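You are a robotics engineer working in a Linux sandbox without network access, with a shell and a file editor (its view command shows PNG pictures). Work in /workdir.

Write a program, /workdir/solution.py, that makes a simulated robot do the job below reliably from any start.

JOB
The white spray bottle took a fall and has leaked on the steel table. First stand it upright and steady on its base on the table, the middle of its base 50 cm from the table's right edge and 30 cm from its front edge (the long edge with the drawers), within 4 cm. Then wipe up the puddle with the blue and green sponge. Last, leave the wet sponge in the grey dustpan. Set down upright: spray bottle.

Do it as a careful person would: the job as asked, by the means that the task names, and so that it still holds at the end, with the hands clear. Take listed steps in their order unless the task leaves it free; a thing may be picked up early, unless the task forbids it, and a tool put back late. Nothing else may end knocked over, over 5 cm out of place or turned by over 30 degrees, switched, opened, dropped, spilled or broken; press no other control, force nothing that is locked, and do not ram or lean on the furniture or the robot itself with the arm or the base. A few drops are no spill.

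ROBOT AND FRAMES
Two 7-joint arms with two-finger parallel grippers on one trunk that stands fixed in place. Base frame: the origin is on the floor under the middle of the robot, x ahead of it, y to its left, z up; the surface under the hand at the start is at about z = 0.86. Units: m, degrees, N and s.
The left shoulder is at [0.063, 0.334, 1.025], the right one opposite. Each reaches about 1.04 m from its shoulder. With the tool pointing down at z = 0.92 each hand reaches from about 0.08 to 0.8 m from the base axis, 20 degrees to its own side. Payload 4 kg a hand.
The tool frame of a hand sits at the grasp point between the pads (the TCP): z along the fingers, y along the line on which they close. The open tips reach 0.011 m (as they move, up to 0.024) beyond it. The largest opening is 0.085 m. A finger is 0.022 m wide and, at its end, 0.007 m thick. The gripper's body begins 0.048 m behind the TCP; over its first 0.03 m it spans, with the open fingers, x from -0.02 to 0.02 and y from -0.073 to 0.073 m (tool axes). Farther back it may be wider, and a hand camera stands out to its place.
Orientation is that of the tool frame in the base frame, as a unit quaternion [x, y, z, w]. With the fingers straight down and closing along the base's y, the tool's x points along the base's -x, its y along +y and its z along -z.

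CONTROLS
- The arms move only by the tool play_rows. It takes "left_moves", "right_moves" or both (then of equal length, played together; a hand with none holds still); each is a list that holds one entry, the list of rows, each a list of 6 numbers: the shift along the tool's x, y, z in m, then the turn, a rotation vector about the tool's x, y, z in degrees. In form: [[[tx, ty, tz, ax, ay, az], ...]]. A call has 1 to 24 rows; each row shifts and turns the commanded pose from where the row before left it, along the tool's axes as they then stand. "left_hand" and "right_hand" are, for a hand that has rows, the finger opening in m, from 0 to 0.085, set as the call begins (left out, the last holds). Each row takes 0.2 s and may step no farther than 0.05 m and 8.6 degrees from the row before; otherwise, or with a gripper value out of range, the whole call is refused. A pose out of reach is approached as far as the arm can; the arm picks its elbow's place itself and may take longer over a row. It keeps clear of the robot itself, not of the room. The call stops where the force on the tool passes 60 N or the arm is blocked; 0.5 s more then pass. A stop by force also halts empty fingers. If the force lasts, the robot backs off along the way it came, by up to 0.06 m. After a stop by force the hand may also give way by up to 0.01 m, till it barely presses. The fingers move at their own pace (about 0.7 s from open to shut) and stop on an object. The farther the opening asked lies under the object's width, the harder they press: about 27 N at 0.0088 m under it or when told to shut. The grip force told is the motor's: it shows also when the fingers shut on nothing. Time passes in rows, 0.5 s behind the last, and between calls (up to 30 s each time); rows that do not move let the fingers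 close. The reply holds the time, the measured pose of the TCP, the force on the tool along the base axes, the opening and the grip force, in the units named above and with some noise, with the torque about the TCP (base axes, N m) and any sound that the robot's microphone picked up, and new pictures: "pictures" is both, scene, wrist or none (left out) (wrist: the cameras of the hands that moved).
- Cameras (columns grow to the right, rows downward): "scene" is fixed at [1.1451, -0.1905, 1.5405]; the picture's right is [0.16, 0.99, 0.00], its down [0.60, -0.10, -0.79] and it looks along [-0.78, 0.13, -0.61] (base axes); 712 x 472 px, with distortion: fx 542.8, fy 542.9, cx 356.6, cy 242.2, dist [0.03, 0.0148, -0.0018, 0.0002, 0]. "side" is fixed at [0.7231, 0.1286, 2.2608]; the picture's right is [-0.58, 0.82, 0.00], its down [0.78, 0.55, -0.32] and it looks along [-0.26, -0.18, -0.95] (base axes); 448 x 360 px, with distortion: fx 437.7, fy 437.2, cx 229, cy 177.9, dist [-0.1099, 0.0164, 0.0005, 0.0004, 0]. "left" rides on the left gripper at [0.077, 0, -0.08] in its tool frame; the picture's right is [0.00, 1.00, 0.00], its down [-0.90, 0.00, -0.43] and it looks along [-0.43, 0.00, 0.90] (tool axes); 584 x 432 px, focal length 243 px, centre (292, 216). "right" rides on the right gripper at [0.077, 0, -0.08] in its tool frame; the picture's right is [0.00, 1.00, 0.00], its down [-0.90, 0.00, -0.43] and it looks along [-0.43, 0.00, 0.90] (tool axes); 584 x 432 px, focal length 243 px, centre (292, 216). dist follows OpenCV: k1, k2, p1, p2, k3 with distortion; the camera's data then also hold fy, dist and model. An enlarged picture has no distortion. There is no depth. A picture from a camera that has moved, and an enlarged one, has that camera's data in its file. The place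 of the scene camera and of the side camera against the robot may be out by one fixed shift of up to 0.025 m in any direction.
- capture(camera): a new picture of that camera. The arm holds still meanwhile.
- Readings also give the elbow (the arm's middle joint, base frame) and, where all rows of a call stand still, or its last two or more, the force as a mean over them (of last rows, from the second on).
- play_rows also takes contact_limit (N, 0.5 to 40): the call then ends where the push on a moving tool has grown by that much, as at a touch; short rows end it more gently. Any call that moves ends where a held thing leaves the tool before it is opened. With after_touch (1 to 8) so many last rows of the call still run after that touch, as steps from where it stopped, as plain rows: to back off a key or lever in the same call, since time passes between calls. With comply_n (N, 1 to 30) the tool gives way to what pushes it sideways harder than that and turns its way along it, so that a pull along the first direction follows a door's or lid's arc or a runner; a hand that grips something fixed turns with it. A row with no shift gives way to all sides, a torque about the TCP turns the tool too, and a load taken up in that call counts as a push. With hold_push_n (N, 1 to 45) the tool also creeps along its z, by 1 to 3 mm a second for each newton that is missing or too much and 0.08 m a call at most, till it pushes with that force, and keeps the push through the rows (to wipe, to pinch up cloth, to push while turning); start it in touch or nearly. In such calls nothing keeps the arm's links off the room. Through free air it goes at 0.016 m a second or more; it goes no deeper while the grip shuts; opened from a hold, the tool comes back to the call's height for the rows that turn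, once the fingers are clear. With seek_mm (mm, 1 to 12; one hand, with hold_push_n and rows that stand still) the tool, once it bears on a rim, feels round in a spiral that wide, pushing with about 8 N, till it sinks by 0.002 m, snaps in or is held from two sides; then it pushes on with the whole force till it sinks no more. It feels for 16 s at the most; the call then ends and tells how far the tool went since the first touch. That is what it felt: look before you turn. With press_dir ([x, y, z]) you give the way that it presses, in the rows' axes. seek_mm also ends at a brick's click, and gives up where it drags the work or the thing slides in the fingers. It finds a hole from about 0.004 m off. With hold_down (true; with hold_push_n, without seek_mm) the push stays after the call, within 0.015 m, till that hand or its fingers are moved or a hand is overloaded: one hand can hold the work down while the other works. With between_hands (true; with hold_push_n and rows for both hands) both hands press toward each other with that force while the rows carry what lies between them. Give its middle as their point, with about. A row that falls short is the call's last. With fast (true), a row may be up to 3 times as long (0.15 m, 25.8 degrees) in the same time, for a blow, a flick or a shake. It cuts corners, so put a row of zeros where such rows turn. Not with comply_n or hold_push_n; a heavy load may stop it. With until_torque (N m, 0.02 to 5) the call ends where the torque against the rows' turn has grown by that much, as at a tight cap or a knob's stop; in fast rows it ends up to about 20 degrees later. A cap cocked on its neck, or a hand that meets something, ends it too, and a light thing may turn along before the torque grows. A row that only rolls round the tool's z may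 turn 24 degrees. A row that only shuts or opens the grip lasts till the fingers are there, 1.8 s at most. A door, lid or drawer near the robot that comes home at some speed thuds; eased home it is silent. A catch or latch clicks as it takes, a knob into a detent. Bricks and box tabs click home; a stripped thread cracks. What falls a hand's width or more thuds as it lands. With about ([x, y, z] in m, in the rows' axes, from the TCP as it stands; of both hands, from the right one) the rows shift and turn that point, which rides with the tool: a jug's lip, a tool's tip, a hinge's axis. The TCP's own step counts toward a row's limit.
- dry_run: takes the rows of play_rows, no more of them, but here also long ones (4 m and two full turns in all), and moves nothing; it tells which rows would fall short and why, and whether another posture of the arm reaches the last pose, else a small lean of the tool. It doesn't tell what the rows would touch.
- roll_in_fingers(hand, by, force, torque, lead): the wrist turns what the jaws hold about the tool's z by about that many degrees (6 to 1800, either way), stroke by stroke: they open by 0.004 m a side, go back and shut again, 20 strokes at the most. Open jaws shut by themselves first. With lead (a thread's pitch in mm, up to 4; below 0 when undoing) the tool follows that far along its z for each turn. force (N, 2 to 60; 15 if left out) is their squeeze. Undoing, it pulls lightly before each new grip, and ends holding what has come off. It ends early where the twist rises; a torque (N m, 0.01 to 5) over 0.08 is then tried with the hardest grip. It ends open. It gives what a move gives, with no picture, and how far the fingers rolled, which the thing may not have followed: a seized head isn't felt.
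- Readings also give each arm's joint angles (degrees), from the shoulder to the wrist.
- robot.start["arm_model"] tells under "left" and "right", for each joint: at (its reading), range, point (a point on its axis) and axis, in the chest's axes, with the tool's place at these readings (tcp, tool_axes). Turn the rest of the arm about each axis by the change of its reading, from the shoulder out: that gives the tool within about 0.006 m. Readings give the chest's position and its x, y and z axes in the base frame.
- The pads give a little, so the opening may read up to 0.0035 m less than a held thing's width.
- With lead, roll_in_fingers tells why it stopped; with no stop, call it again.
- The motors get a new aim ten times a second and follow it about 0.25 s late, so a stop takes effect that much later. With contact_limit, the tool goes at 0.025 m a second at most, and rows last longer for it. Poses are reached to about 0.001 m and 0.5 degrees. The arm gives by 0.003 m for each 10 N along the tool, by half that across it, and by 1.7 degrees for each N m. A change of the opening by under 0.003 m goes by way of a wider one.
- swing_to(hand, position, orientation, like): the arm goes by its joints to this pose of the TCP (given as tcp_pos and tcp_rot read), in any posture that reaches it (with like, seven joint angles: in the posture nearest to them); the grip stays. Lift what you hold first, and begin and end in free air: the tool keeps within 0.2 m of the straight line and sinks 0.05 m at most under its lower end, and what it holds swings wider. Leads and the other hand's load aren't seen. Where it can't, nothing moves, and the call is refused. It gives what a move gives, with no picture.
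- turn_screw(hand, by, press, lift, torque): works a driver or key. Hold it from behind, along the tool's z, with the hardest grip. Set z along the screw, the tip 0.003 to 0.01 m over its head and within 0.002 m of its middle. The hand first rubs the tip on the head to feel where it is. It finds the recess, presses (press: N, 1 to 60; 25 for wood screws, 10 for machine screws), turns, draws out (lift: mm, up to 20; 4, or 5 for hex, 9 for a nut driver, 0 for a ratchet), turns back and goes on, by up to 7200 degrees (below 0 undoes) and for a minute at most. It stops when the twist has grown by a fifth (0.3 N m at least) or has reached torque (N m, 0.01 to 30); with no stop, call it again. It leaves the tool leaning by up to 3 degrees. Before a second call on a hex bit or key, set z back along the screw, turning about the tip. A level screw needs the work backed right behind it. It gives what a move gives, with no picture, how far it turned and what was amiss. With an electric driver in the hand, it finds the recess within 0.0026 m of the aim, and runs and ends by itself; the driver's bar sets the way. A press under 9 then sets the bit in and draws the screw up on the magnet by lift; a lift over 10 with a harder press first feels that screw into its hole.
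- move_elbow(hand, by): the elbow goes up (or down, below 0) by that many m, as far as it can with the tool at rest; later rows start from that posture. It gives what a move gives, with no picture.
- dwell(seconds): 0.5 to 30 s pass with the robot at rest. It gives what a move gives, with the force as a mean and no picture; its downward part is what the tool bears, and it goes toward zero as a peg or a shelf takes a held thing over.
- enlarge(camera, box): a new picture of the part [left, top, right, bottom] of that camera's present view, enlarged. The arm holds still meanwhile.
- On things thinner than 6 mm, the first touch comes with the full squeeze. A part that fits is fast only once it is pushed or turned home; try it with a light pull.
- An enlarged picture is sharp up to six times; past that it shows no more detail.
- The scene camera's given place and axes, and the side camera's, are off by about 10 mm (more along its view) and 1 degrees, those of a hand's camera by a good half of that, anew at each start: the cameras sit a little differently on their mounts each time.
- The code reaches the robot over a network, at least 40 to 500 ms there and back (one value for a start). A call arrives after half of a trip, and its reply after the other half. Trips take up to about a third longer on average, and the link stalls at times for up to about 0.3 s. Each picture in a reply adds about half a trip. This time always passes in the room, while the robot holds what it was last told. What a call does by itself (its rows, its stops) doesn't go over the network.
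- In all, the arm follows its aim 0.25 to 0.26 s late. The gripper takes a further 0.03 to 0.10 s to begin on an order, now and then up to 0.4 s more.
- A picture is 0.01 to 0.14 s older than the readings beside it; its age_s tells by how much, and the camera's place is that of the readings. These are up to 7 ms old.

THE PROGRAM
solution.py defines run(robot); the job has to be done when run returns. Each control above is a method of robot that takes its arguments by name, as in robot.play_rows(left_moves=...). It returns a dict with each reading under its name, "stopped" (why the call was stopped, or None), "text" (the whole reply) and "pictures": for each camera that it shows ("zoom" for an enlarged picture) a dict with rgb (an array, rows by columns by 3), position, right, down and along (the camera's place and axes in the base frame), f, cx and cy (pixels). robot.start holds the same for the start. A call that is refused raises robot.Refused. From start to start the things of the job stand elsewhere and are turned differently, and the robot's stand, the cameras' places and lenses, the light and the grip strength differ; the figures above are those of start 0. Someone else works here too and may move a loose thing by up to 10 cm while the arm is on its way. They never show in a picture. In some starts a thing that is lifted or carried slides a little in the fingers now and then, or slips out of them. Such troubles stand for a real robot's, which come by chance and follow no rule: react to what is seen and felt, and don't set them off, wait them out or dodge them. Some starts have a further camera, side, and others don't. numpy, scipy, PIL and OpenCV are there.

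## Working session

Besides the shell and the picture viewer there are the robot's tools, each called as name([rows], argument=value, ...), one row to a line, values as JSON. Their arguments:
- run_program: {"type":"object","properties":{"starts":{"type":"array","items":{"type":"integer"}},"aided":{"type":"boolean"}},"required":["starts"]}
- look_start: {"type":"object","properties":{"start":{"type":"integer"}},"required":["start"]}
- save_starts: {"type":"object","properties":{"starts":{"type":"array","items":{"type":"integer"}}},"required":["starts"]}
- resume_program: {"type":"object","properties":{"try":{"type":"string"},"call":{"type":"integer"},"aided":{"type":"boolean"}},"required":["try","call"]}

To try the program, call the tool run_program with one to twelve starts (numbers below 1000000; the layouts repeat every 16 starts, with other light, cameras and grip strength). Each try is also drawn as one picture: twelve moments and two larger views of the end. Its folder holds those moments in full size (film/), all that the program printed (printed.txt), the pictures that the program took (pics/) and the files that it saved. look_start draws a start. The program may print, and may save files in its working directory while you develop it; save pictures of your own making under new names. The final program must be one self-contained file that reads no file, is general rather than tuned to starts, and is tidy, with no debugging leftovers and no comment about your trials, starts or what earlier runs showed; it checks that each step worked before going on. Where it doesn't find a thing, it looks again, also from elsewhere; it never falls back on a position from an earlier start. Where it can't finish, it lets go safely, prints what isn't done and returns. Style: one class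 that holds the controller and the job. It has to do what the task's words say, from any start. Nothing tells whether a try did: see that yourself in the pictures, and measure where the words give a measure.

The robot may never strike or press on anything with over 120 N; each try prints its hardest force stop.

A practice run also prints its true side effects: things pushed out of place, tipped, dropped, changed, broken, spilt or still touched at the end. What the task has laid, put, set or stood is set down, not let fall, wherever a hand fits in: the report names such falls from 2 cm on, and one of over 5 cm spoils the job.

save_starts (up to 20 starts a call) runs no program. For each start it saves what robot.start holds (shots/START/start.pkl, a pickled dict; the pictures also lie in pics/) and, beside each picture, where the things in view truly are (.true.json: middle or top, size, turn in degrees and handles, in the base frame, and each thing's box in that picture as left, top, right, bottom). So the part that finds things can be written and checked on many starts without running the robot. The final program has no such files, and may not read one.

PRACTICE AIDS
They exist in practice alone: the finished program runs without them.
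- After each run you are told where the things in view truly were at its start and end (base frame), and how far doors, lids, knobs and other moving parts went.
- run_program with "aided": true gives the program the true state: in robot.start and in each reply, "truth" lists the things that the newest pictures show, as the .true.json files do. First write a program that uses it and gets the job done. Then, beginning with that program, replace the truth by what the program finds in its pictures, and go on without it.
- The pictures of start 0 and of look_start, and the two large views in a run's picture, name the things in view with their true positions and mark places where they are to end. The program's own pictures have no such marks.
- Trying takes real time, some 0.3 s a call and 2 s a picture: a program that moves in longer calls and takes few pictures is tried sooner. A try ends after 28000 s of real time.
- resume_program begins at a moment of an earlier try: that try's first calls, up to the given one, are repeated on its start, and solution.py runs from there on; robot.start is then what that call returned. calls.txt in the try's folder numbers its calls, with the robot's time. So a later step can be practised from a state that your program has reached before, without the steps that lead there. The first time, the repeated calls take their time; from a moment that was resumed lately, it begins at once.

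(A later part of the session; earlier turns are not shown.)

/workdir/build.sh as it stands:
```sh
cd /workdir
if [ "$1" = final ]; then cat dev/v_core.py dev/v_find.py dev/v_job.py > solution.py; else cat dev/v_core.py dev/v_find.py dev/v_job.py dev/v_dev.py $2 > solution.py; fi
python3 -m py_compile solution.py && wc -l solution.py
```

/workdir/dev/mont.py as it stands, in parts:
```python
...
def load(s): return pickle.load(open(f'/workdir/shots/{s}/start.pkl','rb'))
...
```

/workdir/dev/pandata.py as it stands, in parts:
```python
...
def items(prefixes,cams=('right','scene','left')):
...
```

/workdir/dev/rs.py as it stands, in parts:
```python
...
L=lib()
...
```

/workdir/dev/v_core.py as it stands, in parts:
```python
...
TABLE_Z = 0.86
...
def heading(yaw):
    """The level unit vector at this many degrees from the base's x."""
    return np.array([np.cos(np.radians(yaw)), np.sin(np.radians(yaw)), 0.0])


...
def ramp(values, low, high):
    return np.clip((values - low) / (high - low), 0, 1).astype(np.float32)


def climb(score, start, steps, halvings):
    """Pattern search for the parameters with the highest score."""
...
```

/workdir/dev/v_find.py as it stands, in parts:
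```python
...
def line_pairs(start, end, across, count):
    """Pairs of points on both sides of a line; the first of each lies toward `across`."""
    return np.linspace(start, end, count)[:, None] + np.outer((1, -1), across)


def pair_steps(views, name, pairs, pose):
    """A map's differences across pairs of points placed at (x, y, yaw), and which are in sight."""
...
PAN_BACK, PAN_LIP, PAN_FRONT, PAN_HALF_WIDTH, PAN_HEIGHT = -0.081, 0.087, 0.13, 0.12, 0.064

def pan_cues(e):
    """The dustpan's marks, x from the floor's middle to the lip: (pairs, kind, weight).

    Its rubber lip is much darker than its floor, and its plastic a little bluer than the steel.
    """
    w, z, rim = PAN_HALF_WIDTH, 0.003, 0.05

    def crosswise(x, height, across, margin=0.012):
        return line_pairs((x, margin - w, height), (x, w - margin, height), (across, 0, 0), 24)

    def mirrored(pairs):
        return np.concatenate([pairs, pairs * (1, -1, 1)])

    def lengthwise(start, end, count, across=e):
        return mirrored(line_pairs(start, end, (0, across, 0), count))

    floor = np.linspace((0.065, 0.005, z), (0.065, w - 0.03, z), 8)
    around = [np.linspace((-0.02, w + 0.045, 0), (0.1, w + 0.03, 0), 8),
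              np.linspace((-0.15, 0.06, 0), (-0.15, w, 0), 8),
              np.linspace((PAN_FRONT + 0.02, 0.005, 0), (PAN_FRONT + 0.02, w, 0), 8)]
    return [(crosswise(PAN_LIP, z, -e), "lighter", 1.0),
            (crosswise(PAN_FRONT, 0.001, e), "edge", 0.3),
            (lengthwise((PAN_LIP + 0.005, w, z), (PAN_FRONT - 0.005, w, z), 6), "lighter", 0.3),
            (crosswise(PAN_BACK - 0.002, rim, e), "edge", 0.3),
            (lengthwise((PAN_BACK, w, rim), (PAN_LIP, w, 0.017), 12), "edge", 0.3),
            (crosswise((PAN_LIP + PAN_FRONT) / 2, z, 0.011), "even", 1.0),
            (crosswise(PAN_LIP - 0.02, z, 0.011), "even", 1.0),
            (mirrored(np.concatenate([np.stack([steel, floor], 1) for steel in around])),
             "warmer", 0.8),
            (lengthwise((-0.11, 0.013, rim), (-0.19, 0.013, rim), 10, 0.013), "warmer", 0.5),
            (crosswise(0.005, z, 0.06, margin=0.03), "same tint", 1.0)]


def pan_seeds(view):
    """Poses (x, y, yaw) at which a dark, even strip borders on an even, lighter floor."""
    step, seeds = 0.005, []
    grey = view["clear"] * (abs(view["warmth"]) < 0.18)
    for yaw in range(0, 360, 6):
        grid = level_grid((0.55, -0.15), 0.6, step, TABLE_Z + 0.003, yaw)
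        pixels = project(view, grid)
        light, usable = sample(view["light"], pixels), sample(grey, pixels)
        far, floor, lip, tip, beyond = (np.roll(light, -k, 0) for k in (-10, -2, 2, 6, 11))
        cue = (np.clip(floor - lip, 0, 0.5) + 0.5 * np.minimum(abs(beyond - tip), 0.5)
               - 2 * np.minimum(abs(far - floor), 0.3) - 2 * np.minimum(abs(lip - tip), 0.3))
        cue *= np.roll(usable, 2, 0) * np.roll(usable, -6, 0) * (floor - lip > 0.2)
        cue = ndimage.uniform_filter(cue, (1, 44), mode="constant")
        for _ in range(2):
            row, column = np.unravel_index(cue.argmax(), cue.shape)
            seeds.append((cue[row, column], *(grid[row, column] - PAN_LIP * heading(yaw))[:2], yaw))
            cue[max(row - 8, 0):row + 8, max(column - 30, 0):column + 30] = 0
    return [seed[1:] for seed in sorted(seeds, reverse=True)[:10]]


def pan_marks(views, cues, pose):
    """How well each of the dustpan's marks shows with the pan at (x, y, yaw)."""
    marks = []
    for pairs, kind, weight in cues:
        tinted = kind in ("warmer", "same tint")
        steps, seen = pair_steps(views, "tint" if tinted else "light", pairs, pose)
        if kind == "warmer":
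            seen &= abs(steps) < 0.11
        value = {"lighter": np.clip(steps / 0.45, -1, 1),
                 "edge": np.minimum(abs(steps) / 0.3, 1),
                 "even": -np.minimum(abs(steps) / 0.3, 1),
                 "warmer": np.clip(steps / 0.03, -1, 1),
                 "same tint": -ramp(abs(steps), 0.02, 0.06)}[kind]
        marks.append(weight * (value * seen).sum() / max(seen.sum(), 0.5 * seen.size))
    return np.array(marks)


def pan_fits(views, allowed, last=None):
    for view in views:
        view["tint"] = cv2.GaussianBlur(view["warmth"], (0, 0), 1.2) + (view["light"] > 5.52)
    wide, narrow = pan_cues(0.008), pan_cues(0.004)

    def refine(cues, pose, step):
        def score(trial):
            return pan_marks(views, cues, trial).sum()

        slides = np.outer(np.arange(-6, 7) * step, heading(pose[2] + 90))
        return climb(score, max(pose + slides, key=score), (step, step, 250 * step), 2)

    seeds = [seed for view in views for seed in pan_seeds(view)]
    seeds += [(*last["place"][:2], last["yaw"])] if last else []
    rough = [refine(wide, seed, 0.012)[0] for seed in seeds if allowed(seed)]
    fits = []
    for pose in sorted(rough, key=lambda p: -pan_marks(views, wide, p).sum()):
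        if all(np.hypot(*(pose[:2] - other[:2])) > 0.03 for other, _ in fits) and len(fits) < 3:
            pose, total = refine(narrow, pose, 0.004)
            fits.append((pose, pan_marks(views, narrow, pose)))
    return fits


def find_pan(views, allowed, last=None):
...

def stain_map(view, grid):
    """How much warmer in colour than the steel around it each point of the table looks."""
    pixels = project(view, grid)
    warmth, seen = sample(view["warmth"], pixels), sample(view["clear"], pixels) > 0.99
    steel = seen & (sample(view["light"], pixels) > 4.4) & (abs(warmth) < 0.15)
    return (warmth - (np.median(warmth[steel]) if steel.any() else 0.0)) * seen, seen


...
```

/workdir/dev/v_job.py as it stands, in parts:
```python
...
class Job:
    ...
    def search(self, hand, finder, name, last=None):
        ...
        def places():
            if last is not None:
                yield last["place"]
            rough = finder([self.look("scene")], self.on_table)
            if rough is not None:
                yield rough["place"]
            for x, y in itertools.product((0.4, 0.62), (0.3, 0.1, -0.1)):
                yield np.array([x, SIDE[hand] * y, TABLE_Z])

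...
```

```bash
cd /workdir/dev; cat > t_pan6.py <<'EOF'
import pickle,sys,numpy as np
np.set_printoptions(precision=2,suppress=True,linewidth=220)
D=sum((pickle.load(open(f,'rb')) for f in sys.argv[1:]),[])
R=[]
for r,i,cam,held,stack,pan,vis,fits in D:
    if not fits: R.append((0,r,i,cam,vis,9,0,np.zeros(10),False,stack)); continue
    p,m=max(fits,key=lambda f:f[1].sum())
    d=np.hypot(p[0]-pan[0],p[1]-pan[1]); a=abs((p[2]-pan[2]+180)%360-180)
    R.append((m.sum(),r,i,cam,vis,d,a,m,d<(0.08 if cam=='scene' else 0.02) and a<8,stack))
print('bad bests')
for f in sorted([x for x in R if not x[8]],key=lambda x:-x[0])[:16]: print(f'{f[0]:.2f}',f[1],f[2],f[3],f'vis {f[4]:.2f} d {f[5]:.3f} a {f[6]:.0f}',f[7])
for thr,lat in((1.6,0.25),(1.7,0.25),(1.8,0.25),(1.8,0.3),(1.9,0.3),(2.0,0.3)):
    ok=lambda x:x[0]>thr and x[7][[2,4,8]].sum()>lat and x[7][0]>0.6
    print(thr,lat,'false',sum(ok(x) and not x[8] for x in R),*[f"{cam} vis>{lo}: {sum(ok(x) and x[8] for x in R if x[3]==cam and lo<x[4]<=hi)}/{sum(1 for x in R if x[3]==cam and lo<x[4]<=hi)}" for cam,lo,hi in(('right',0.8,1),('right',0.6,0.8),('right',0.4,0.6),('scene',0.6,1))])
print('rejected with vis>0.7')
for f in R:
    if f[4]>0.7 and f[3]=='right' and not(f[0]>1.8 and f[7][[2,4,8]].sum()>0.25 and f[7][0]>0.6): print(f'{f[0]:.2f}',f[1],f[2],f[3],f'vis {f[4]:.2f} d {f[5]:.3f} a {f[6]:.0f}',f[7],f[9][-4:-1])
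EOF
python3 t_pan6.py /tmp/pa.pkl /tmp/pb.pkl
```

```text
bad bests
1.77 009_start5 20 right vis 0.34 d 0.023 a 6 [ 0.6   0.23  0.01  0.2   0.04 -0.18 -0.07  0.44  0.5   0.  ]
1.71 016_start104 6 right vis 0.84 d 0.027 a 6 [ 0.73  0.    0.13  0.15  0.03 -0.   -0.09  0.76 -0.    0.  ]
1.68 010_start16 25 right vis 0.48 d 0.082 a 1 [ 0.97  0.3   0.    0.19  0.   -0.23 -0.08  0.32  0.23 -0.03]
1.49 010_start13 15 right vis 0.56 d 0.046 a 99 [ 0.69  0.05  0.27  0.    0.16 -0.02 -0.15  0.49  0.   -0.  ]
1.43 010_start16 17 right vis 0.00 d 0.465 a 94 [ 0.97  0.02  0.29  0.03  0.03 -0.19 -0.11  0.32  0.09 -0.04]
1.36 014_start29 50 right vis 0.31 d 0.023 a 7 [ 0.42  0.21  0.02  0.2   0.04 -0.16 -0.07  0.2   0.5   0.  ]
1.35 012_start10 21 right vis 0.67 d 0.025 a 8 [ 0.4   0.18  0.01  0.16  0.11 -0.19 -0.18  0.37  0.49 -0.01]
1.33 014_start29 58 right vis 0.31 d 0.024 a 8 [ 0.32  0.19  0.01  0.17  0.04 -0.1  -0.06  0.27  0.5   0.  ]
1.31 014_start29 23 right vis 0.31 d 0.040 a 89 [ 0.66  0.04  0.3   0.    0.08 -0.03 -0.21  0.47  0.    0.  ]
1.30 015_start29 18 right vis 0.28 d 0.045 a 94 [ 0.71  0.03  0.3   0.    0.06 -0.02 -0.21  0.43  0.    0.  ]
1.30 016_start109 18 right vis 0.29 d 0.040 a 90 [ 0.59  0.04  0.3   0.    0.11 -0.06 -0.08  0.4   0.    0.  ]
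1.26 014_start21 7 right vis 0.35 d 0.135 a 50 [ 0.83  0.04  0.3   0.13  0.05 -0.17 -0.21  0.14  0.15  0.  ]
1.22 013_start28 6 right vis 0.83 d 0.472 a 78 [ 1.    0.    0.    0.02  0.04  0.   -0.1   0.18  0.12 -0.04]
1.22 016_start102 33 right vis 0.10 d 0.166 a 0 [ 0.99  0.29  0.    0.    0.05 -0.34 -0.2   0.42  0.    0.  ]
1.22 016_start108 18 right vis 0.53 d 0.050 a 98 [ 0.82  0.17  0.19  0.05  0.06 -0.4  -0.12  0.47  0.   -0.03]
1.17 016_start108 19 right vis 0.31 d 0.037 a 92 [ 0.77  0.1   0.3   0.    0.   -0.08 -0.19  0.27  0.    0.  ]
1.6 0.25 false 1 right vis>0.8: 215/220 right vis>0.6: 52/65 right vis>0.4: 59/94 scene vis>0.6: 47/47
1.7 0.25 false 1 right vis>0.8: 213/220 right vis>0.6: 52/65 right vis>0.4: 58/94 scene vis>0.6: 47/47
1.8 0.25 false 0 right vis>0.8: 213/220 right vis>0.6: 51/65 right vis>0.4: 57/94 scene vis>0.6: 47/47
1.8 0.3 false 0 right vis>0.8: 210/220 right vis>0.6: 51/65 right vis>0.4: 57/94 scene vis>0.6: 47/47
1.9 0.3 false 0 right vis>0.8: 209/220 right vis>0.6: 51/65 right vis>0.4: 57/94 scene vis>0.6: 47/47
2.0 0.3 false 0 right vis>0.8: 199/220 right vis>0.6: 51/65 right vis>0.4: 55/94 scene vis>0.6: 47/47
rejected with vis>0.7
1.28 012_start16 20 right vis 0.77 d 0.009 a 0 [ 1.    0.28  0.17  0.    0.02 -0.23 -0.16  0.21  0.   -0.01] ['g', 'grip_sponge', 'look_past_bottle']
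0.77 014_start29 29 right vis 0.75 d 0.035 a 84 [ 0.31  0.14  0.07  0.03  0.21 -0.4  -0.31  0.71  0.01 -0.  ] ['g', 'search', 'look_past_bottle']
0.15 014_start29 47 right vis 0.78 d 0.019 a 96 [ 0.18  0.1  -0.01  0.05  0.03 -0.52 -0.31  0.68 -0.   -0.04] ['g', 'search', 'look_past_bottle']
0.73 014_start29 61 right vis 0.77 d 0.044 a 91 [ 0.24  0.07  0.2   0.02  0.24 -0.4  -0.2   0.57 -0.   -0.02] ['g', 'search', 'look_past_bottle']
1.46 015_start32 18 right vis 0.86 d 0.008 a 1 [ 1.    0.29  0.17  0.    0.03 -0.21 -0.22  0.42  0.   -0.02] ['g', 'grip_sponge', 'look_past_bottle']
1.71 016_start104 6 right vis 0.84 d 0.027 a 6 [ 0.73  0.    0.13  0.15  0.03 -0.   -0.09  0.76 -0.    0.  ] ['run', 'g', 'survey']
1.73 016_start110 25 right vis 0.86 d 0.008 a 2 [ 1.    0.1   0.19  0.24  0.04 -0.13 -0.05  0.35  0.   -0.02] ['g', 'search', 'look_past_bottle']
0.91 010_start12 6 right vis 0.86 d 0.326 a 76 [ 0.99  0.04  0.17  0.03  0.02 -0.11 -0.26 -0.03  0.12 -0.06] ['run', 'g', 'survey']
1.63 010_start14 14 right vis 1.00 d 0.011 a 0 [ 0.98  0.22  0.13  0.    0.19 -0.13 -0.07  0.32  0.   -0.01] ['g', 'take_sponge', 'look_past_bottle']
1.67 010_start16 21 right vis 0.83 d 0.007 a 0 [ 1.    0.29  0.22  0.05  0.04 -0.25 -0.11  0.44  0.   -0.01] ['g', 'grip_sponge', 'look_past_bottle']
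1.75 013_start20 17 right vis 0.80 d 0.007 a 1 [ 0.99  0.2   0.19  0.    0.26 -0.13 -0.14  0.37  0.    0.  ] ['g', 'take_sponge', 'look_past_bottle']
1.22 013_start28 6 right vis 0.83 d 0.472 a 78 [ 1.    0.    0.    0.02  0.04  0.   -0.1   0.18  0.12 -0.04] ['run', 'g', 'survey']
```

```bash
cd /workdir; python3 - <<'EOF'
p='dev/v_find.py'; s=open(p).read()
a=s.index('def pan_cues(e):'); b=s.index('def pan_seeds(view):')
s=s[:a]+'''def pan_cues(e):
    """The dustpan's marks, x from the floor's middle to the lip: name: (pairs, kind, weight).

    Its rubber lip is much darker than its floor, and its plastic a little bluer than the steel.
    """
    w, z, rim = PAN_HALF_WIDTH, 0.003, 0.05

    def crosswise(x, height, across, margin=0.012):
        return line_pairs((x, margin - w, height), (x, w - margin, height), (across, 0, 0), 24)

    def mirrored(pairs):
        return np.concatenate([pairs, pairs * (1, -1, 1)])

    def lengthwise(start, end, count, across=e):
        return mirrored(line_pairs(start, end, (0, across, 0), count))

    floor = np.linspace((0.065, 0.005, z), (0.065, w - 0.03, z), 8)
    steel = [np.linspace((-0.02, w + 0.045, 0), (0.1, w + 0.03, 0), 8),
             np.linspace((-0.15, 0.06, 0), (-0.15, w, 0), 8),
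             np.linspace((PAN_FRONT + 0.02, 0.005, 0), (PAN_FRONT + 0.02, w, 0), 8)]
    around = mirrored(np.concatenate([np.stack([line, floor], 1) for line in steel]))
    lip_ends = lengthwise((PAN_LIP + 0.005, w, z), (PAN_FRONT - 0.005, w, z), 6)
    handle = lengthwise((-0.11, 0.013, rim), (-0.19, 0.013, rim), 10, across=0.013)
    return {"lip": (crosswise(PAN_LIP, z, -e), "lighter", 1.0),
            "lip front": (crosswise(PAN_FRONT, 0.001, e), "edge", 0.3),
            "lip ends": (lip_ends, "lighter", 0.3),
            "lip face": (crosswise((PAN_LIP + PAN_FRONT) / 2, z, 0.011), "even", 1.0),
            "back": (crosswise(PAN_BACK - 0.002, rim, e), "edge", 0.3),
            "sides": (lengthwise((PAN_BACK, w, rim), (PAN_LIP, w, 0.017), 12), "edge", 0.3),
            "floor front": (crosswise(PAN_LIP - 0.02, z, 0.011), "even", 1.0),
            "floor": (crosswise(0.005, z, 0.06, margin=0.03), "same tint", 1.0),
            "around": (around, "warmer", 0.8),
            "handle": (handle, "warmer", 0.5)}


'''+s[b:]
a=s.index('def pan_marks('); b=s.index('def stain_map(')
s=s[:a]+'''def pan_marks(views, cues, pose):
    """How well each of the dustpan's marks shows with the pan at (x, y, yaw)."""
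    marks = {}
    for name, (pairs, kind, weight) in cues.items():
        tinted = kind in ("warmer", "same tint")
        steps, seen = pair_steps(views, "tint" if tinted else "light", pairs, pose)
        if kind == "warmer":
            seen &= abs(steps) < 0.11
        value = {"lighter": np.clip(steps / 0.45, -1, 1),
                 "edge": np.minimum(abs(steps) / 0.3, 1),
                 "even": -np.minimum(abs(steps) / 0.3, 1),
                 "warmer": np.clip(steps / 0.03, -1, 1),
                 "same tint": -ramp(abs(steps), 0.02, 0.06)}[kind]
        marks[name] = weight * (value * seen).sum() / max(seen.sum(), 0.5 * seen.size)
    return marks


def find_pan(views, allowed, last=None):
    """The middle of the dustpan's floor and the yaw toward its lip; None if not seen."""
    def best_first(cues, poses, step):
        def score(pose):
            return sum(pan_marks(views, cues, pose).values())

        fits = []
        for pose in filter(allowed, poses):
            slid = pose + np.outer(np.arange(-6, 7) * step, heading(pose[2] + 90))
            fits.append(climb(score, max(slid, key=score), (step, step, 250 * step), 2))
        return [pose for pose, _ in sorted(fits, key=lambda fit: -fit[1])]

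    for view in views:
        glare = view["light"] > 5.52
        view["tint"] = cv2.GaussianBlur(view["warmth"], (0, 0), 1.2) + glare
    seeds = [seed for view in views for seed in pan_seeds(view)]
    seeds += [(*last["place"][:2], last["yaw"])] if last else []
    cues = pan_cues(0.004)
    for pose in best_first(cues, best_first(pan_cues(0.008), seeds, 0.012)[:4], 0.004)[:1]:
        marks = pan_marks(views, cues, pose)
        if (sum(marks.values()) > 1.85 and marks["lip"] > 0.6
                and marks["lip ends"] + marks["sides"] + marks["handle"] > 0.25):
            return {"place": np.array([pose[0], pose[1], TABLE_Z]), "yaw": pose[2]}
    return None


'''+s[b:]
open(p,'w').write(s)
p='dev/v_job.py'; s=open(p).read()
s=s.replace("for x, y in itertools.product((0.4, 0.62), (0.3, 0.1, -0.1)):","for y, x in itertools.product((0.3, 0.1, -0.1), (0.42, 0.6, 0.76)):")
open(p,'w').write(s)
EOF
cat > dev/t_pan7.py <<'EOF'
from pandata import *
import collections,time
cnt=collections.Counter(); surv=collections.defaultdict(list); ts=[]
for r,i,s,pan,J in items(sys.argv[1:],('right','scene')):
    v=view(s,True)
    if 'survey' in s['stack'] and s['camera']=='right': surv[r].append((v,pan,J)); 
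    elif r in surv:
        vs=surv.pop(r); f=L['find_pan']([x[0] for x in vs],J.on_table)
        print(r,'survey',len(vs),None if f is None else round(1000*np.hypot(*(f['place'][:2]-pan[:2]))),flush=True)
    if 'search' not in s['stack'] and 'sponge_is_in_pan' not in s['stack']: continue
    t=time.process_time(); f=L['find_pan']([v],J.on_table); ts.append(time.process_time()-t)
    if f is None: cnt[s['camera']+' none']+=1; continue
    d=np.hypot(*(f['place'][:2]-pan[:2])); a=abs(L['wrap'](f['yaw']-pan[2],-180))
    ok=d<(0.08 if s['camera']=='scene' else 0.02) and a<8; cnt[s['camera']+(' ok' if ok else ' BAD')]+=1
    if not ok: print('BAD',r,i,d,a)
print(cnt,np.mean(ts),max(ts))
EOF
cd dev; time (OMP_NUM_THREADS=1 timeout 570 python3 t_pan7.py 016 015 014 012 >/tmp/a.txt & OMP_NUM_THREADS=1 timeout 570 python3 t_pan7.py 013 010 009 >/tmp/b.txt; wait); cat /tmp/a.txt /tmp/b.txt | tr '\n' ';' | sed 's/_start/./g; s/ survey//g'
```

```text
012.10 2 4;012.16 2 5;012.3 2 4;012.8 2 2;014.21 2 None;014.23 2 3;014.29 2 None;014.30 2 None;014.33 2 5;015.25 2 2;015.29 2 None;015.30 2 6;015.31 2 None;015.32 2 3;015.41 2 8;016.100 2 4;016.101 2 5;016.102 2 2;016.103 2 7;016.104 2 None;016.105 2 2;016.106 2 4;016.107 2 7;016.108 2 6;016.109 2 None;016.110 2 None;016.111 2 2;Counter({'right ok': 98, 'scene ok': 29, 'right none': 26}) 0.48452027287581745 0.6862657030000001;009.3 2 6;009.5 2 None;009.6 2 1;009.7 2 4;009.8 2 2;009.9 2 7;010.10 2 5;010.11 2 5;010.12 2 None;010.13 2 6;010.14 2 10;010.15 2 7;010.16 2 5;010.8 2 3;013.17 2 5;013.18 2 None;013.19 2 7;013.20 2 None;013.21 2 6;013.22 2 1;013.23 2 3;013.24 2 None;013.25 2 2;013.26 2 2;013.27 2 None;013.28 2 None;Counter({'right ok': 65, 'scene ok': 18, 'right none': 1}) 0.5212953056428569 0.701712931000003;
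real	2m5.347s
user	3m33.024s
sys	0m0.551s
```

```bash
cd /workdir; sed -n '28,100p' runs/016_start102/log.txt | cut -c1-250; grep -h "left the tool" runs/01[3-6]*/log.txt | cut -c1-130
```

```text
  = find_corner < [ 0.259 -0.501] 0.0 sc 165.73 > 0.13s
    28.2 r n6 [ 0.44  -0.131  1.15 ] y-8 p12 F[0.0, 0.9, 0.3] T[-0.02, 0.02, -0.01] g0.085/0.0 j[20, 24, -5, 57, -4, 108, 145]  
    shot 7 right
  = find_puddle pts1464 [ 0.391 -0.157  0.86 ] [0.084 0.104 0.   ] 0.04s
  = find_sponge <flat [ 0.429 -0.3  ] 140.0 sc 4634.84 {2: 0.93, 3: 0.27, 6: -0.03}> 0.03s
  = find_pan < [ 0.649 -0.282] 271.5 sc 1.89 [ 1.     0.271  0.334  0.231  0.238 -0.114 -0.065]> 0.69s
    shot 8 left
  = find_bottle <lying [0.334 0.204] 15.0 sc 941.02 {1: -0.0, 2: 0.71, 4: 0.26, 6: -0.01}> 0.19s
> park
    32.0 r n9 [ 0.37  -0.301  1.219] y-25 p-5 F[-0.4, 0.8, 0.3] T[-0.05, 0.02, -0.01] g0.085/0.1 j[8, -2, 0, 77, 2, 100, 147]  
> stand_bottle
> grip_lying_bottle
    34.5 l n9 [0.334 0.202 0.989] y15 p0 F[-0.9, -0.6, -0.9] T[0.0, 0.0, -0.03] g0.085/0.0 j[25, 3, 1, 114, 0, 62, 140]  
    shot 9 left
  = find_bottle <lying [0.336 0.204] 15.6 sc 1996.92 {1: -0.0, 2: 0.71, 4: 0.19, 6: -0.01}> 0.24s
> close_on_bottle
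    36.6 l n5 [0.337 0.206 0.944] y15 p-0 F[0.0, -0.4, -0.5] T[-0.02, 0.0, 0.01] g0.047/0.2 j[25, 7, 1, 119, 0, 53, 140]  
> bottle_has_stayed
    shot 10 left
  = bottle_has_stayed True 
    40.1 l n13 [0.335 0.204 0.889] y16 p0 F[0.3, 1.4, -0.2] T[-0.02, 0.02, -0.04] g0.047/0.1 j[27, 12, 3, 125, -1, 41, 141]  
> bottle_has_stayed
    shot 11 left
  = bottle_has_stayed True 
    42.0 l n3 [0.335 0.204 0.889] y16 p0 F[0.8, 0.0, 0.0] T[-0.01, -0.01, 0.02] g0.030/26.5 j[27, 12, 3, 125, -1, 41, 141]  
  = close_on_bottle True 
  = grip_lying_bottle True 
> raise_bottle
    45.4 l n17 [0.337 0.204 0.989] y16 p11 F[-0.6, 0.4, -0.8] T[-0.02, -0.03, -0.01] g0.000/21.6 j[21, 9, 4, 108, -7, 71, 149] STOP stopped in row 14 (left hand): the held thing left the tool; the commanded pose is now the measured one 
  = SHORT left [ 0.335  0.204  1.013 15.871 18.   ] [ 0.337  0.204  0.989 15.82  10.891] False
> let_go
    47.0 l n3 [0.337 0.204 0.989] y16 p11 F[0.5, 0.2, -0.4] T[0.0, 0.01, 0.01] g0.046/0.1 j[21, 9, 4, 108, -7, 71, 149]  
    49.9 l n11 [0.355 0.209 1.087] y16 p11 F[-0.4, 1.0, 0.7] T[0.04, 0.01, 0.03] g0.046/0.1 j[20, 7, 4, 91, -6, 90, 149]  
    shot 12 left
  = find_bottle <lying [0.327 0.198] 16.2 sc 983.02 {1: -0.0, 2: 0.68, 4: 0.37, 6: -0.01}> 0.17s
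> grip_lying_bottle
    51.9 l n5 [0.327 0.198 0.99 ] y16 p0 F[0.4, -0.1, 0.0] T[0.02, -0.02, -0.04] g0.085/0.0 j[25, 2, 0, 114, 0, 62, 138]  
    shot 13 left
  = find_bottle <lying [0.328 0.197] 16.6 sc 1990.57 {1: -0.0, 2: 0.67, 4: 0.3, 6: -0.01}> 0.23s
> close_on_bottle
    54.0 l n5 [0.327 0.196 0.942] y17 p-0 F[0.9, -0.8, 0.0] T[0.02, -0.01, 0.03] g0.046/0.1 j[25, 6, -1, 120, 0, 52, 136]  
> bottle_has_stayed
    shot 14 left
  = bottle_has_stayed True 
    57.3 l n12 [0.328 0.197 0.889] y17 p-0 F[0.6, 0.7, 0.9] T[0.01, 0.0, 0.05] g0.046/0.0 j[25, 12, -1, 126, 0, 40, 136]  
> bottle_has_stayed
    shot 15 left
  = bottle_has_stayed True 
    59.2 l n3 [0.328 0.197 0.889] y17 p0 F[-0.2, -0.6, 0.8] T[0.0, 0.0, 0.01] g0.030/26.9 j[25, 12, -1, 125, 0, 41, 136]  
  = close_on_bottle True 
  = grip_lying_bottle True 
> raise_bottle
    62.6 l n17 [0.328 0.197 0.99 ] y16 p12 F[-0.5, -0.9, -0.5] T[-0.01, -0.01, -0.01] g0.000/21.9 j[18, 9, 0, 108, -7, 71, 147] STOP stopped in row 14 (left hand): the held thing left the tool; the commanded pose is now the measured one 
  = SHORT left [ 0.328  0.197  1.013 16.552 18.   ] [ 0.328  0.197  0.99  16.472 11.572] False
> let_go
    64.3 l n3 [0.327 0.197 0.99 ] y16 p12 F[-0.2, -0.2, -0.2] T[-0.02, -0.01, 0.02] g0.046/0.0 j[18, 9, 0, 108, -7, 71, 147]  
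    67.1 l n11 [0.348 0.203 1.087] y17 p12 F[-0.6, -0.1, -0.5] T[0.01, -0.01, 0.0] g0.046/0.0 j[16, 7, 0, 92, -6, 90, 146]  
    shot 16 left
  = find_bottle <lying [0.309 0.197] 8.1 sc 963.94 {1: -0.0, 2: 0.63, 4: 0.73, 6: -0.0}> 0.19s
> grip_lying_bottle
    69.2 l n5 [0.309 0.196 0.991] y8 p0 F[-0.5, -0.6, -0.1] T[0.04, 0.08, 0.02] g0.085/0.1 j[21, 0, -6, 116, 0, 62, 143]  
    shot 17 left
  = find_bottle <lying [0.311 0.197] 9.4 sc 2039.88 {1: -0.0, 2: 0.71, 4: 0.24, 6: -0.0}> 0.23s
> close_on_bottle
    71.3 l n5 [0.311 0.198 0.942] y9 p0 F[-0.7, 0.6, 0.0] T[-0.01, -0.05, -0.01] g0.046/0.0 j[21, 5, -6, 122, 0, 52, 142]  
> bottle_has_stayed
    shot 18 left
  = bottle_has_stayed True 
    74.6 l n12 [0.311 0.197 0.888] y9 p0 F[-0.2, 1.0, -0.4] T[0.03, 0.0, 0.04] g0.046/0.2 j[21, 11, -6, 128, 1, 40, 141]  
> bottle_has_stayed
    shot 19 left
  = bottle_has_stayed True 
    76.5 l n3 [0.311 0.197 0.889] y9 p0 F[0.7, 0.2, 1.6] T[0.03, 0.0, 0.01] g0.030/27.1 j[21, 11, -6, 128, 1, 40, 141]  
    31.2 l n17 [0.291 0.293 0.982] y5 p9 F[0.0, 0.1, 1.1] T[-0.01, 0.01, 0.0] g0.000/25.3 j[16, 1, 10, 119, -1, 68, 168] STOP stop
    45.6 l n18 [0.377 0.202 1.037] y67 p33 F[0.4, 0.7, -0.3] T[-0.01, 0.01, -0.01] g0.000/27.6 j[12, 13, 21, 102, -32, 84, 131] ST
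    66.5 l n17 [0.302 0.108 0.974] y52 p8 F[-0.5, 0.2, 0.1] T[-0.03, -0.02, -0.04] g0.000/27.6 j[36, 7, 1, 113, -9, 59, 98] STOP s
    45.2 l n18 [0.462 0.084 1.024] y43 p23 F[0.1, 1.5, -0.5] T[-0.05, 0.02, -0.02] g0.000/30.0 j[8, 31, -17, 74, -12, 84, 115] STO
    45.4 l n17 [0.337 0.204 0.989] y16 p11 F[-0.6, 0.4, -0.8] T[-0.02, -0.03, -0.01] g0.000/21.6 j[21, 9, 4, 108, -7, 71, 149] STO
    62.6 l n17 [0.328 0.197 0.99 ] y16 p12 F[-0.5, -0.9, -0.5] T[-0.01, -0.01, -0.01] g0.000/21.9 j[18, 9, 0, 108, -7, 71, 147] ST
    81.0 l n17 [0.31  0.197 1.013] y9 p18 F[-0.5, 0.2, -0.1] T[0.01, -0.01, 0.05] g0.000/19.5 j[15, 10, -4, 103, -7, 81, 153] STOP
    43.2 l n18 [0.459 0.142 1.037] y66 p32 F[-0.4, -0.6, -0.4] T[-0.03, -0.01, 0.0] g0.000/18.0 j[12, 24, 12, 86, -34, 84, 121] ST
```

View /workdir/runs/016_start102/film.png

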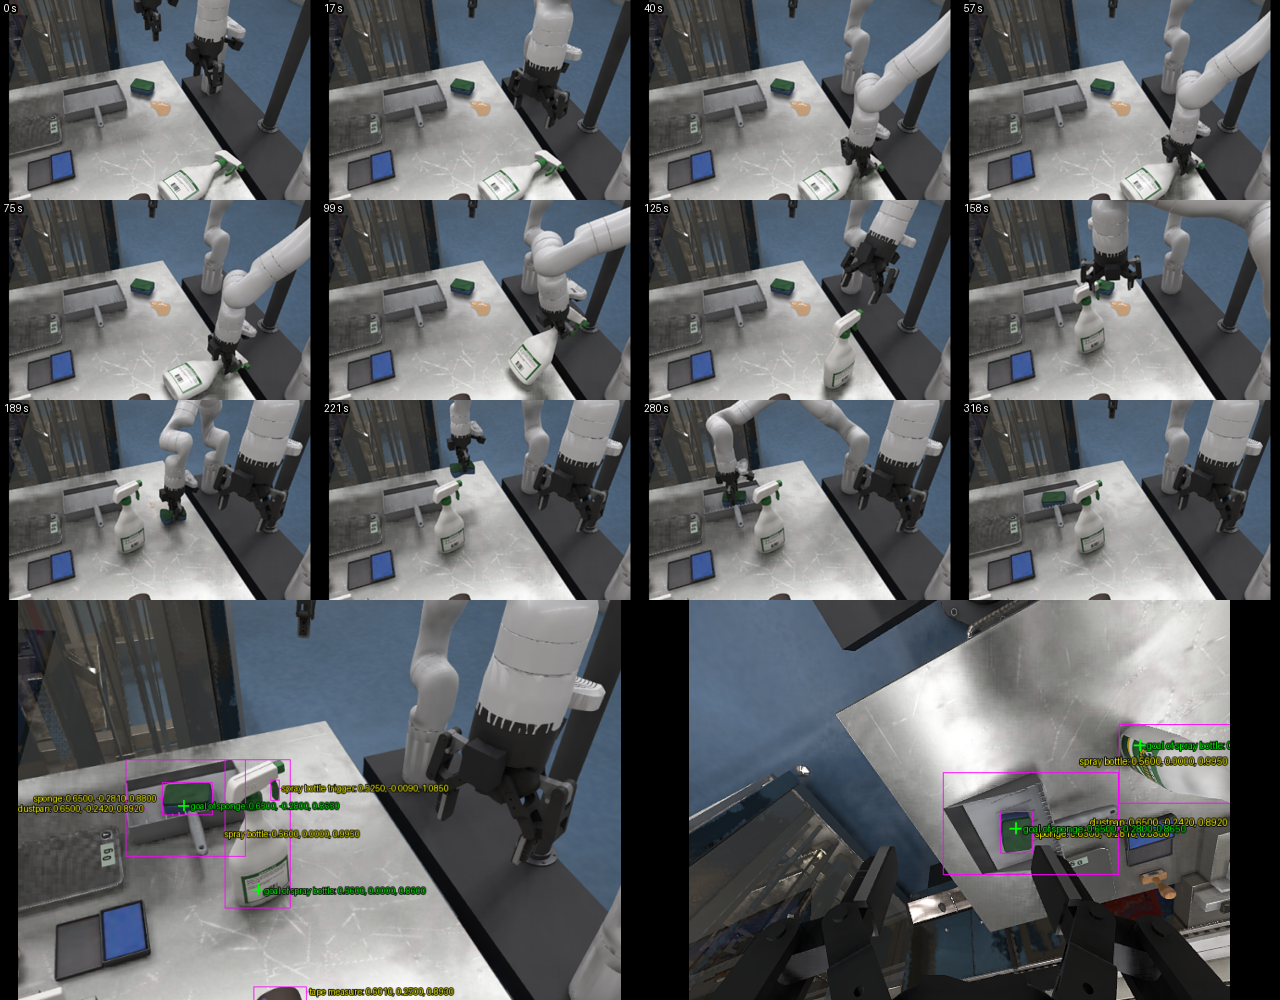

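```bash
cd /workdir; sed -n '100,330p' runs/016_start102/log.txt | grep -v "bottle_has_stayed" | cut -c1-190 | awk 'NR<62 || /find_pan|sponge_is|find_sponge/'
```

```text
    76.5 l n3 [0.311 0.197 0.889] y9 p0 F[0.7, 0.2, 1.6] T[0.03, 0.0, 0.01] g0.030/27.1 j[21, 11, -6, 128, 1, 40, 141]  
  = close_on_bottle True 
  = grip_lying_bottle True 
> raise_bottle
    81.0 l n17 [0.31  0.197 1.013] y9 p18 F[-0.5, 0.2, -0.1] T[0.01, -0.01, 0.05] g0.000/19.5 j[15, 10, -4, 103, -7, 81, 153] STOP stopped in row 17 (left hand): the held thing left the tool
  = SHORT left [ 0.311  0.197  1.013  9.404 18.   ] [ 0.31   0.197  1.013  9.279 17.654] False
> let_go
    82.6 l n3 [0.31  0.197 1.013] y9 p18 F[0.0, 0.8, -0.5] T[0.0, 0.01, 0.0] g0.046/0.1 j[15, 10, -4, 103, -7, 81, 153]  
    85.4 l n11 [0.341 0.201 1.108] y9 p18 F[0.4, 0.2, 0.3] T[0.01, 0.02, -0.01] g0.046/0.1 j[13, 10, -4, 85, -7, 99, 152]  
    shot 20 left
  = find_bottle <lying [0.261 0.182] 9.1 sc 992.58 {1: -0.0, 2: 0.75, 4: 0.58, 6: -0.01}> 0.17s
> grip_lying_bottle
    87.9 l n7 [0.261 0.182 0.991] y9 p-0 F[-0.7, -0.2, 0.1] T[0.02, 0.03, -0.03] g0.085/0.0 j[21, -3, -13, 120, 0, 62, 136]  
    shot 21 left
  = find_bottle <lying [0.263 0.182] 9.7 sc 2119.74 {1: -0.0, 2: 0.75, 4: 0.25, 6: -0.01}> 0.23s
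> close_on_bottle
    90.0 l n5 [0.263 0.182 0.943] y10 p0 F[0.0, -0.2, -1.2] T[-0.05, 0.01, -0.02] g0.046/0.2 j[21, 0, -13, 127, 0, 51, 135]  
    shot 22 left
    93.3 l n12 [0.263 0.182 0.886] y10 p0 F[-0.8, -0.4, 0.0] T[0.01, 0.02, 0.03] g0.046/0.0 j[23, 8, -14, 133, 3, 38, 130]  
    shot 23 left
    95.2 l n3 [0.263 0.182 0.886] y10 p0 F[1.1, 0.5, -0.3] T[0.01, 0.05, -0.02] g0.030/26.7 j[22, 8, -14, 133, 3, 38, 130]  
  = close_on_bottle True 
  = grip_lying_bottle True 
> raise_bottle
    99.3 l n17 [0.264 0.182 1.014] y10 p18 F[0.9, -0.9, -5.7] T[-0.02, 0.12, 0.0] g0.030/26.6 j[14, 5, -9, 109, -9, 79, 148]  
    103.9 l n19 [0.356 0.119 1.036] y66 p33 F[0.7, -0.7, -4.2] T[0.03, 0.02, 0.04] g0.030/26.4 j[6, 12, -1, 104, -33, 75, 117]  
    108.3 l n19 [0.394 0.212 1.052] y105 p68 F[1.0, -0.2, -6.0] T[0.03, -0.07, -0.02] g0.030/26.8 j[-19, 17, 15, 128, -65, 85, 148]  
> hang_bottle
    109.4 l n2 [0.394 0.212 1.058] y105 p68 F[-0.6, 0.7, -7.5] T[0.02, -0.01, 0.02] g0.030/26.7 j[-19, 16, 15, 127, -64, 85, 146]  
  = hang_bottle True 
> set_down
    110.7 l n19 [0.394 0.211 1.052] y105 p68 F[-0.1, -0.4, -5.9] T[-0.04, -0.07, -0.02] g0.030/26.9 j[-19, 17, 15, 128, -65, 85, 148] STOP stopped in row 3 (left hand): the force on the tool
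  = set_down True 
> let_go
    112.1 l n3 [0.394 0.212 1.052] y105 p68 F[0.0, 0.6, 0.1] T[-0.01, 0.0, -0.01] g0.046/0.1 j[-19, 17, 15, 128, -65, 85, 148]  
    115.0 l n11 [0.367 0.309 1.051] y105 p68 F[0.7, -0.7, 0.6] T[-0.01, -0.01, -0.01] g0.046/0.0 j[-32, 22, 20, 121, -52, 96, 153]  
> face_bottle
    116.6 l n5 [0.349 0.381 1.081] y105 p68 F[-0.4, -0.2, -0.2] T[0.03, -0.01, -0.01] g0.085/0.1 j[-42, 23, 19, 111, -46, 106, 152]  
    shot 24 left
  = find_bottle <standing [0.396 0.197] 107.8 sc 1149.21 {1: -0.0, 2: 0.69, 4: 0.22, 6: -0.04}> 0.08s
  = face_bottle True 
> grip_standing_bottle
    120.8 l n16 [0.351 0.32  1.195] y77 p13 F[-0.3, -0.5, -0.1] T[0.03, 0.02, -0.02] g0.085/0.1 j[-10, 0, 0, 80, -12, 104, 111]  
    124.6 l n16 [0.358 0.184 1.193] y18 p-25 F[0.1, 0.2, -0.8] T[0.01, 0.01, -0.01] g0.085/0.1 j[14, -8, -25, 91, 17, 83, 121]  
    shot 25 left
> close_on_bottle
    126.5 l n5 [0.37  0.199 1.158] y18 p-25 F[0.3, 0.1, 0.5] T[0.02, -0.02, 0.0] g0.061/0.1 j[13, -8, -23, 98, 17, 75, 123]  
    shot 26 left
    129.8 l n12 [0.392 0.206 1.109] y18 p-25 F[-1.4, 0.5, 0.4] T[0.01, 0.02, 0.02] g0.061/0.1 j[12, -6, -22, 105, 19, 66, 121]  
    shot 27 left
    131.7 l n3 [0.392 0.205 1.109] y18 p-25 F[0.4, -0.3, 0.8] T[0.02, 0.03, 0.02] g0.032/26.9 j[12, -6, -22, 105, 19, 66, 121]  
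  = close_on_bottle True 
  = grip_standing_bottle True 
> carry_bottle
> hang_bottle
    132.8 l n2 [0.392 0.206 1.113] y18 p-25 F[0.7, -0.2, -7.5] T[0.04, 0.03, 0.01] g0.024/26.7 j[12, -6, -21, 104, 18, 66, 122]  
    133.8 l n2 [0.391 0.206 1.123] y18 p-25 F[-0.5, -0.8, -7.2] T[-0.05, 0.01, 0.0] g0.024/26.6 j[12, -6, -21, 103, 18, 68, 122]  
  = hang_bottle True 
    137.5 l n15 [0.435 0.154 1.121] y17 p-25 F[-0.3, 0.1, -8.1] T[0.03, 0.0, -0.02] g0.024/26.8 j[16, 3, -25, 94, 24, 70, 115]  
    141.1 l n15 [0.476 0.103 1.122] y17 p-25 F[0.0, 0.5, -7.0] T[-0.01, -0.02, 0.0] g0.024/26.7 j[21, 12, -26, 84, 29, 74, 110]  
    144.8 l n15 [0.517 0.05  1.122] y15 p-25 F[0.4, -1.6, -8.3] T[-0.04, 0.0, 0.01] g0.024/27.7 j[26, 22, -26, 73, 33, 78, 109]  
  = find_sponge <flat [ 0.427 -0.299] 139.7 sc 1575.20 {2: 0.86, 3: -0.06, 6: -0.0}> 0.02s
  = find_sponge <flat [ 0.428 -0.297] 140.0 sc 7477.16 {2: 0.98, 3: 0.68, 6: -0.12}> 0.02s
  = find_sponge <flat [ 0.428 -0.297] 140.3 sc 12343.58 {2: 0.98, 3: 0.89, 6: -0.21}> 0.02s
  = find_pan < [ 0.649 -0.285] 268.5 sc 2.17 [ 1.     0.5    0.4    0.251  0.209 -0.147 -0.039]> 0.29s
> sponge_is_in_pan
  = find_pan < [ 0.648 -0.503] 90.5 sc 1.66 [ 1.     0.5    0.357  0.062  0.083 -0.128 -0.212]> 0.28s
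  = find_sponge <flat [ 0.65  -0.288] 164.4 sc 1571.18 {2: 0.84, 3: 0.93, 6: -0.02}> 0.02s
  = sponge_is_in_pan False 
  = find_sponge <flat [ 0.649 -0.288] 164.4 sc 1569.58 {2: 0.84, 3: 0.93, 6: -0.02}> 0.02s
  = find_sponge <flat [ 0.648 -0.285] 164.4 sc 7055.95 {2: 0.95, 3: 0.81, 6: -0.29}> 0.02s
  = find_sponge <flat [ 0.649 -0.285] 165.0 sc 11546.59 {2: 0.96, 3: 0.82, 6: -0.48}> 0.02s
  = find_pan < [ 0.647 -0.285] 270.5 sc 2.10 [ 1.     0.5    0.4    0.115  0.249 -0.066 -0.098]> 0.32s
> sponge_is_in_pan
  = find_pan < [ 0.648 -0.499] 90.0 sc 1.62 [ 1.     0.5    0.354  0.04   0.085 -0.119 -0.243]> 0.33s
  = find_sponge <flat [ 0.646 -0.288] 164.7 sc 1581.47 {2: 0.85, 3: 0.9, 6: -0.02}> 0.02s
  = sponge_is_in_pan False 
  = find_sponge <flat [ 0.646 -0.288] 164.7 sc 1582.14 {2: 0.85, 3: 0.89, 6: -0.02}> 0.02s
  = find_sponge <flat [ 0.646 -0.286] 165.0 sc 7085.96 {2: 0.96, 3: 0.46, 6: -0.28}> 0.02s
  = find_sponge <flat [ 0.646 -0.286] 165.0 sc 11539.53 {2: 0.96, 3: 0.81, 6: -0.45}> 0.02s
  = find_pan < [ 0.649 -0.283] 269.0 sc 2.11 [ 1.     0.5    0.4    0.15   0.244 -0.071 -0.116]> 0.32s
> sponge_is_in_pan
  = find_pan < [ 0.648 -0.287] 270.0 sc 1.78 [ 1.     0.5    0.368  0.173  0.239 -0.134 -0.363]> 0.31s
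  = find_sponge <flat [ 0.648 -0.284] 165.6 sc 1539.76 {2: 0.83, 3: 0.87, 6: -0.02}> 0.02s
  = sponge_is_in_pan True 
```

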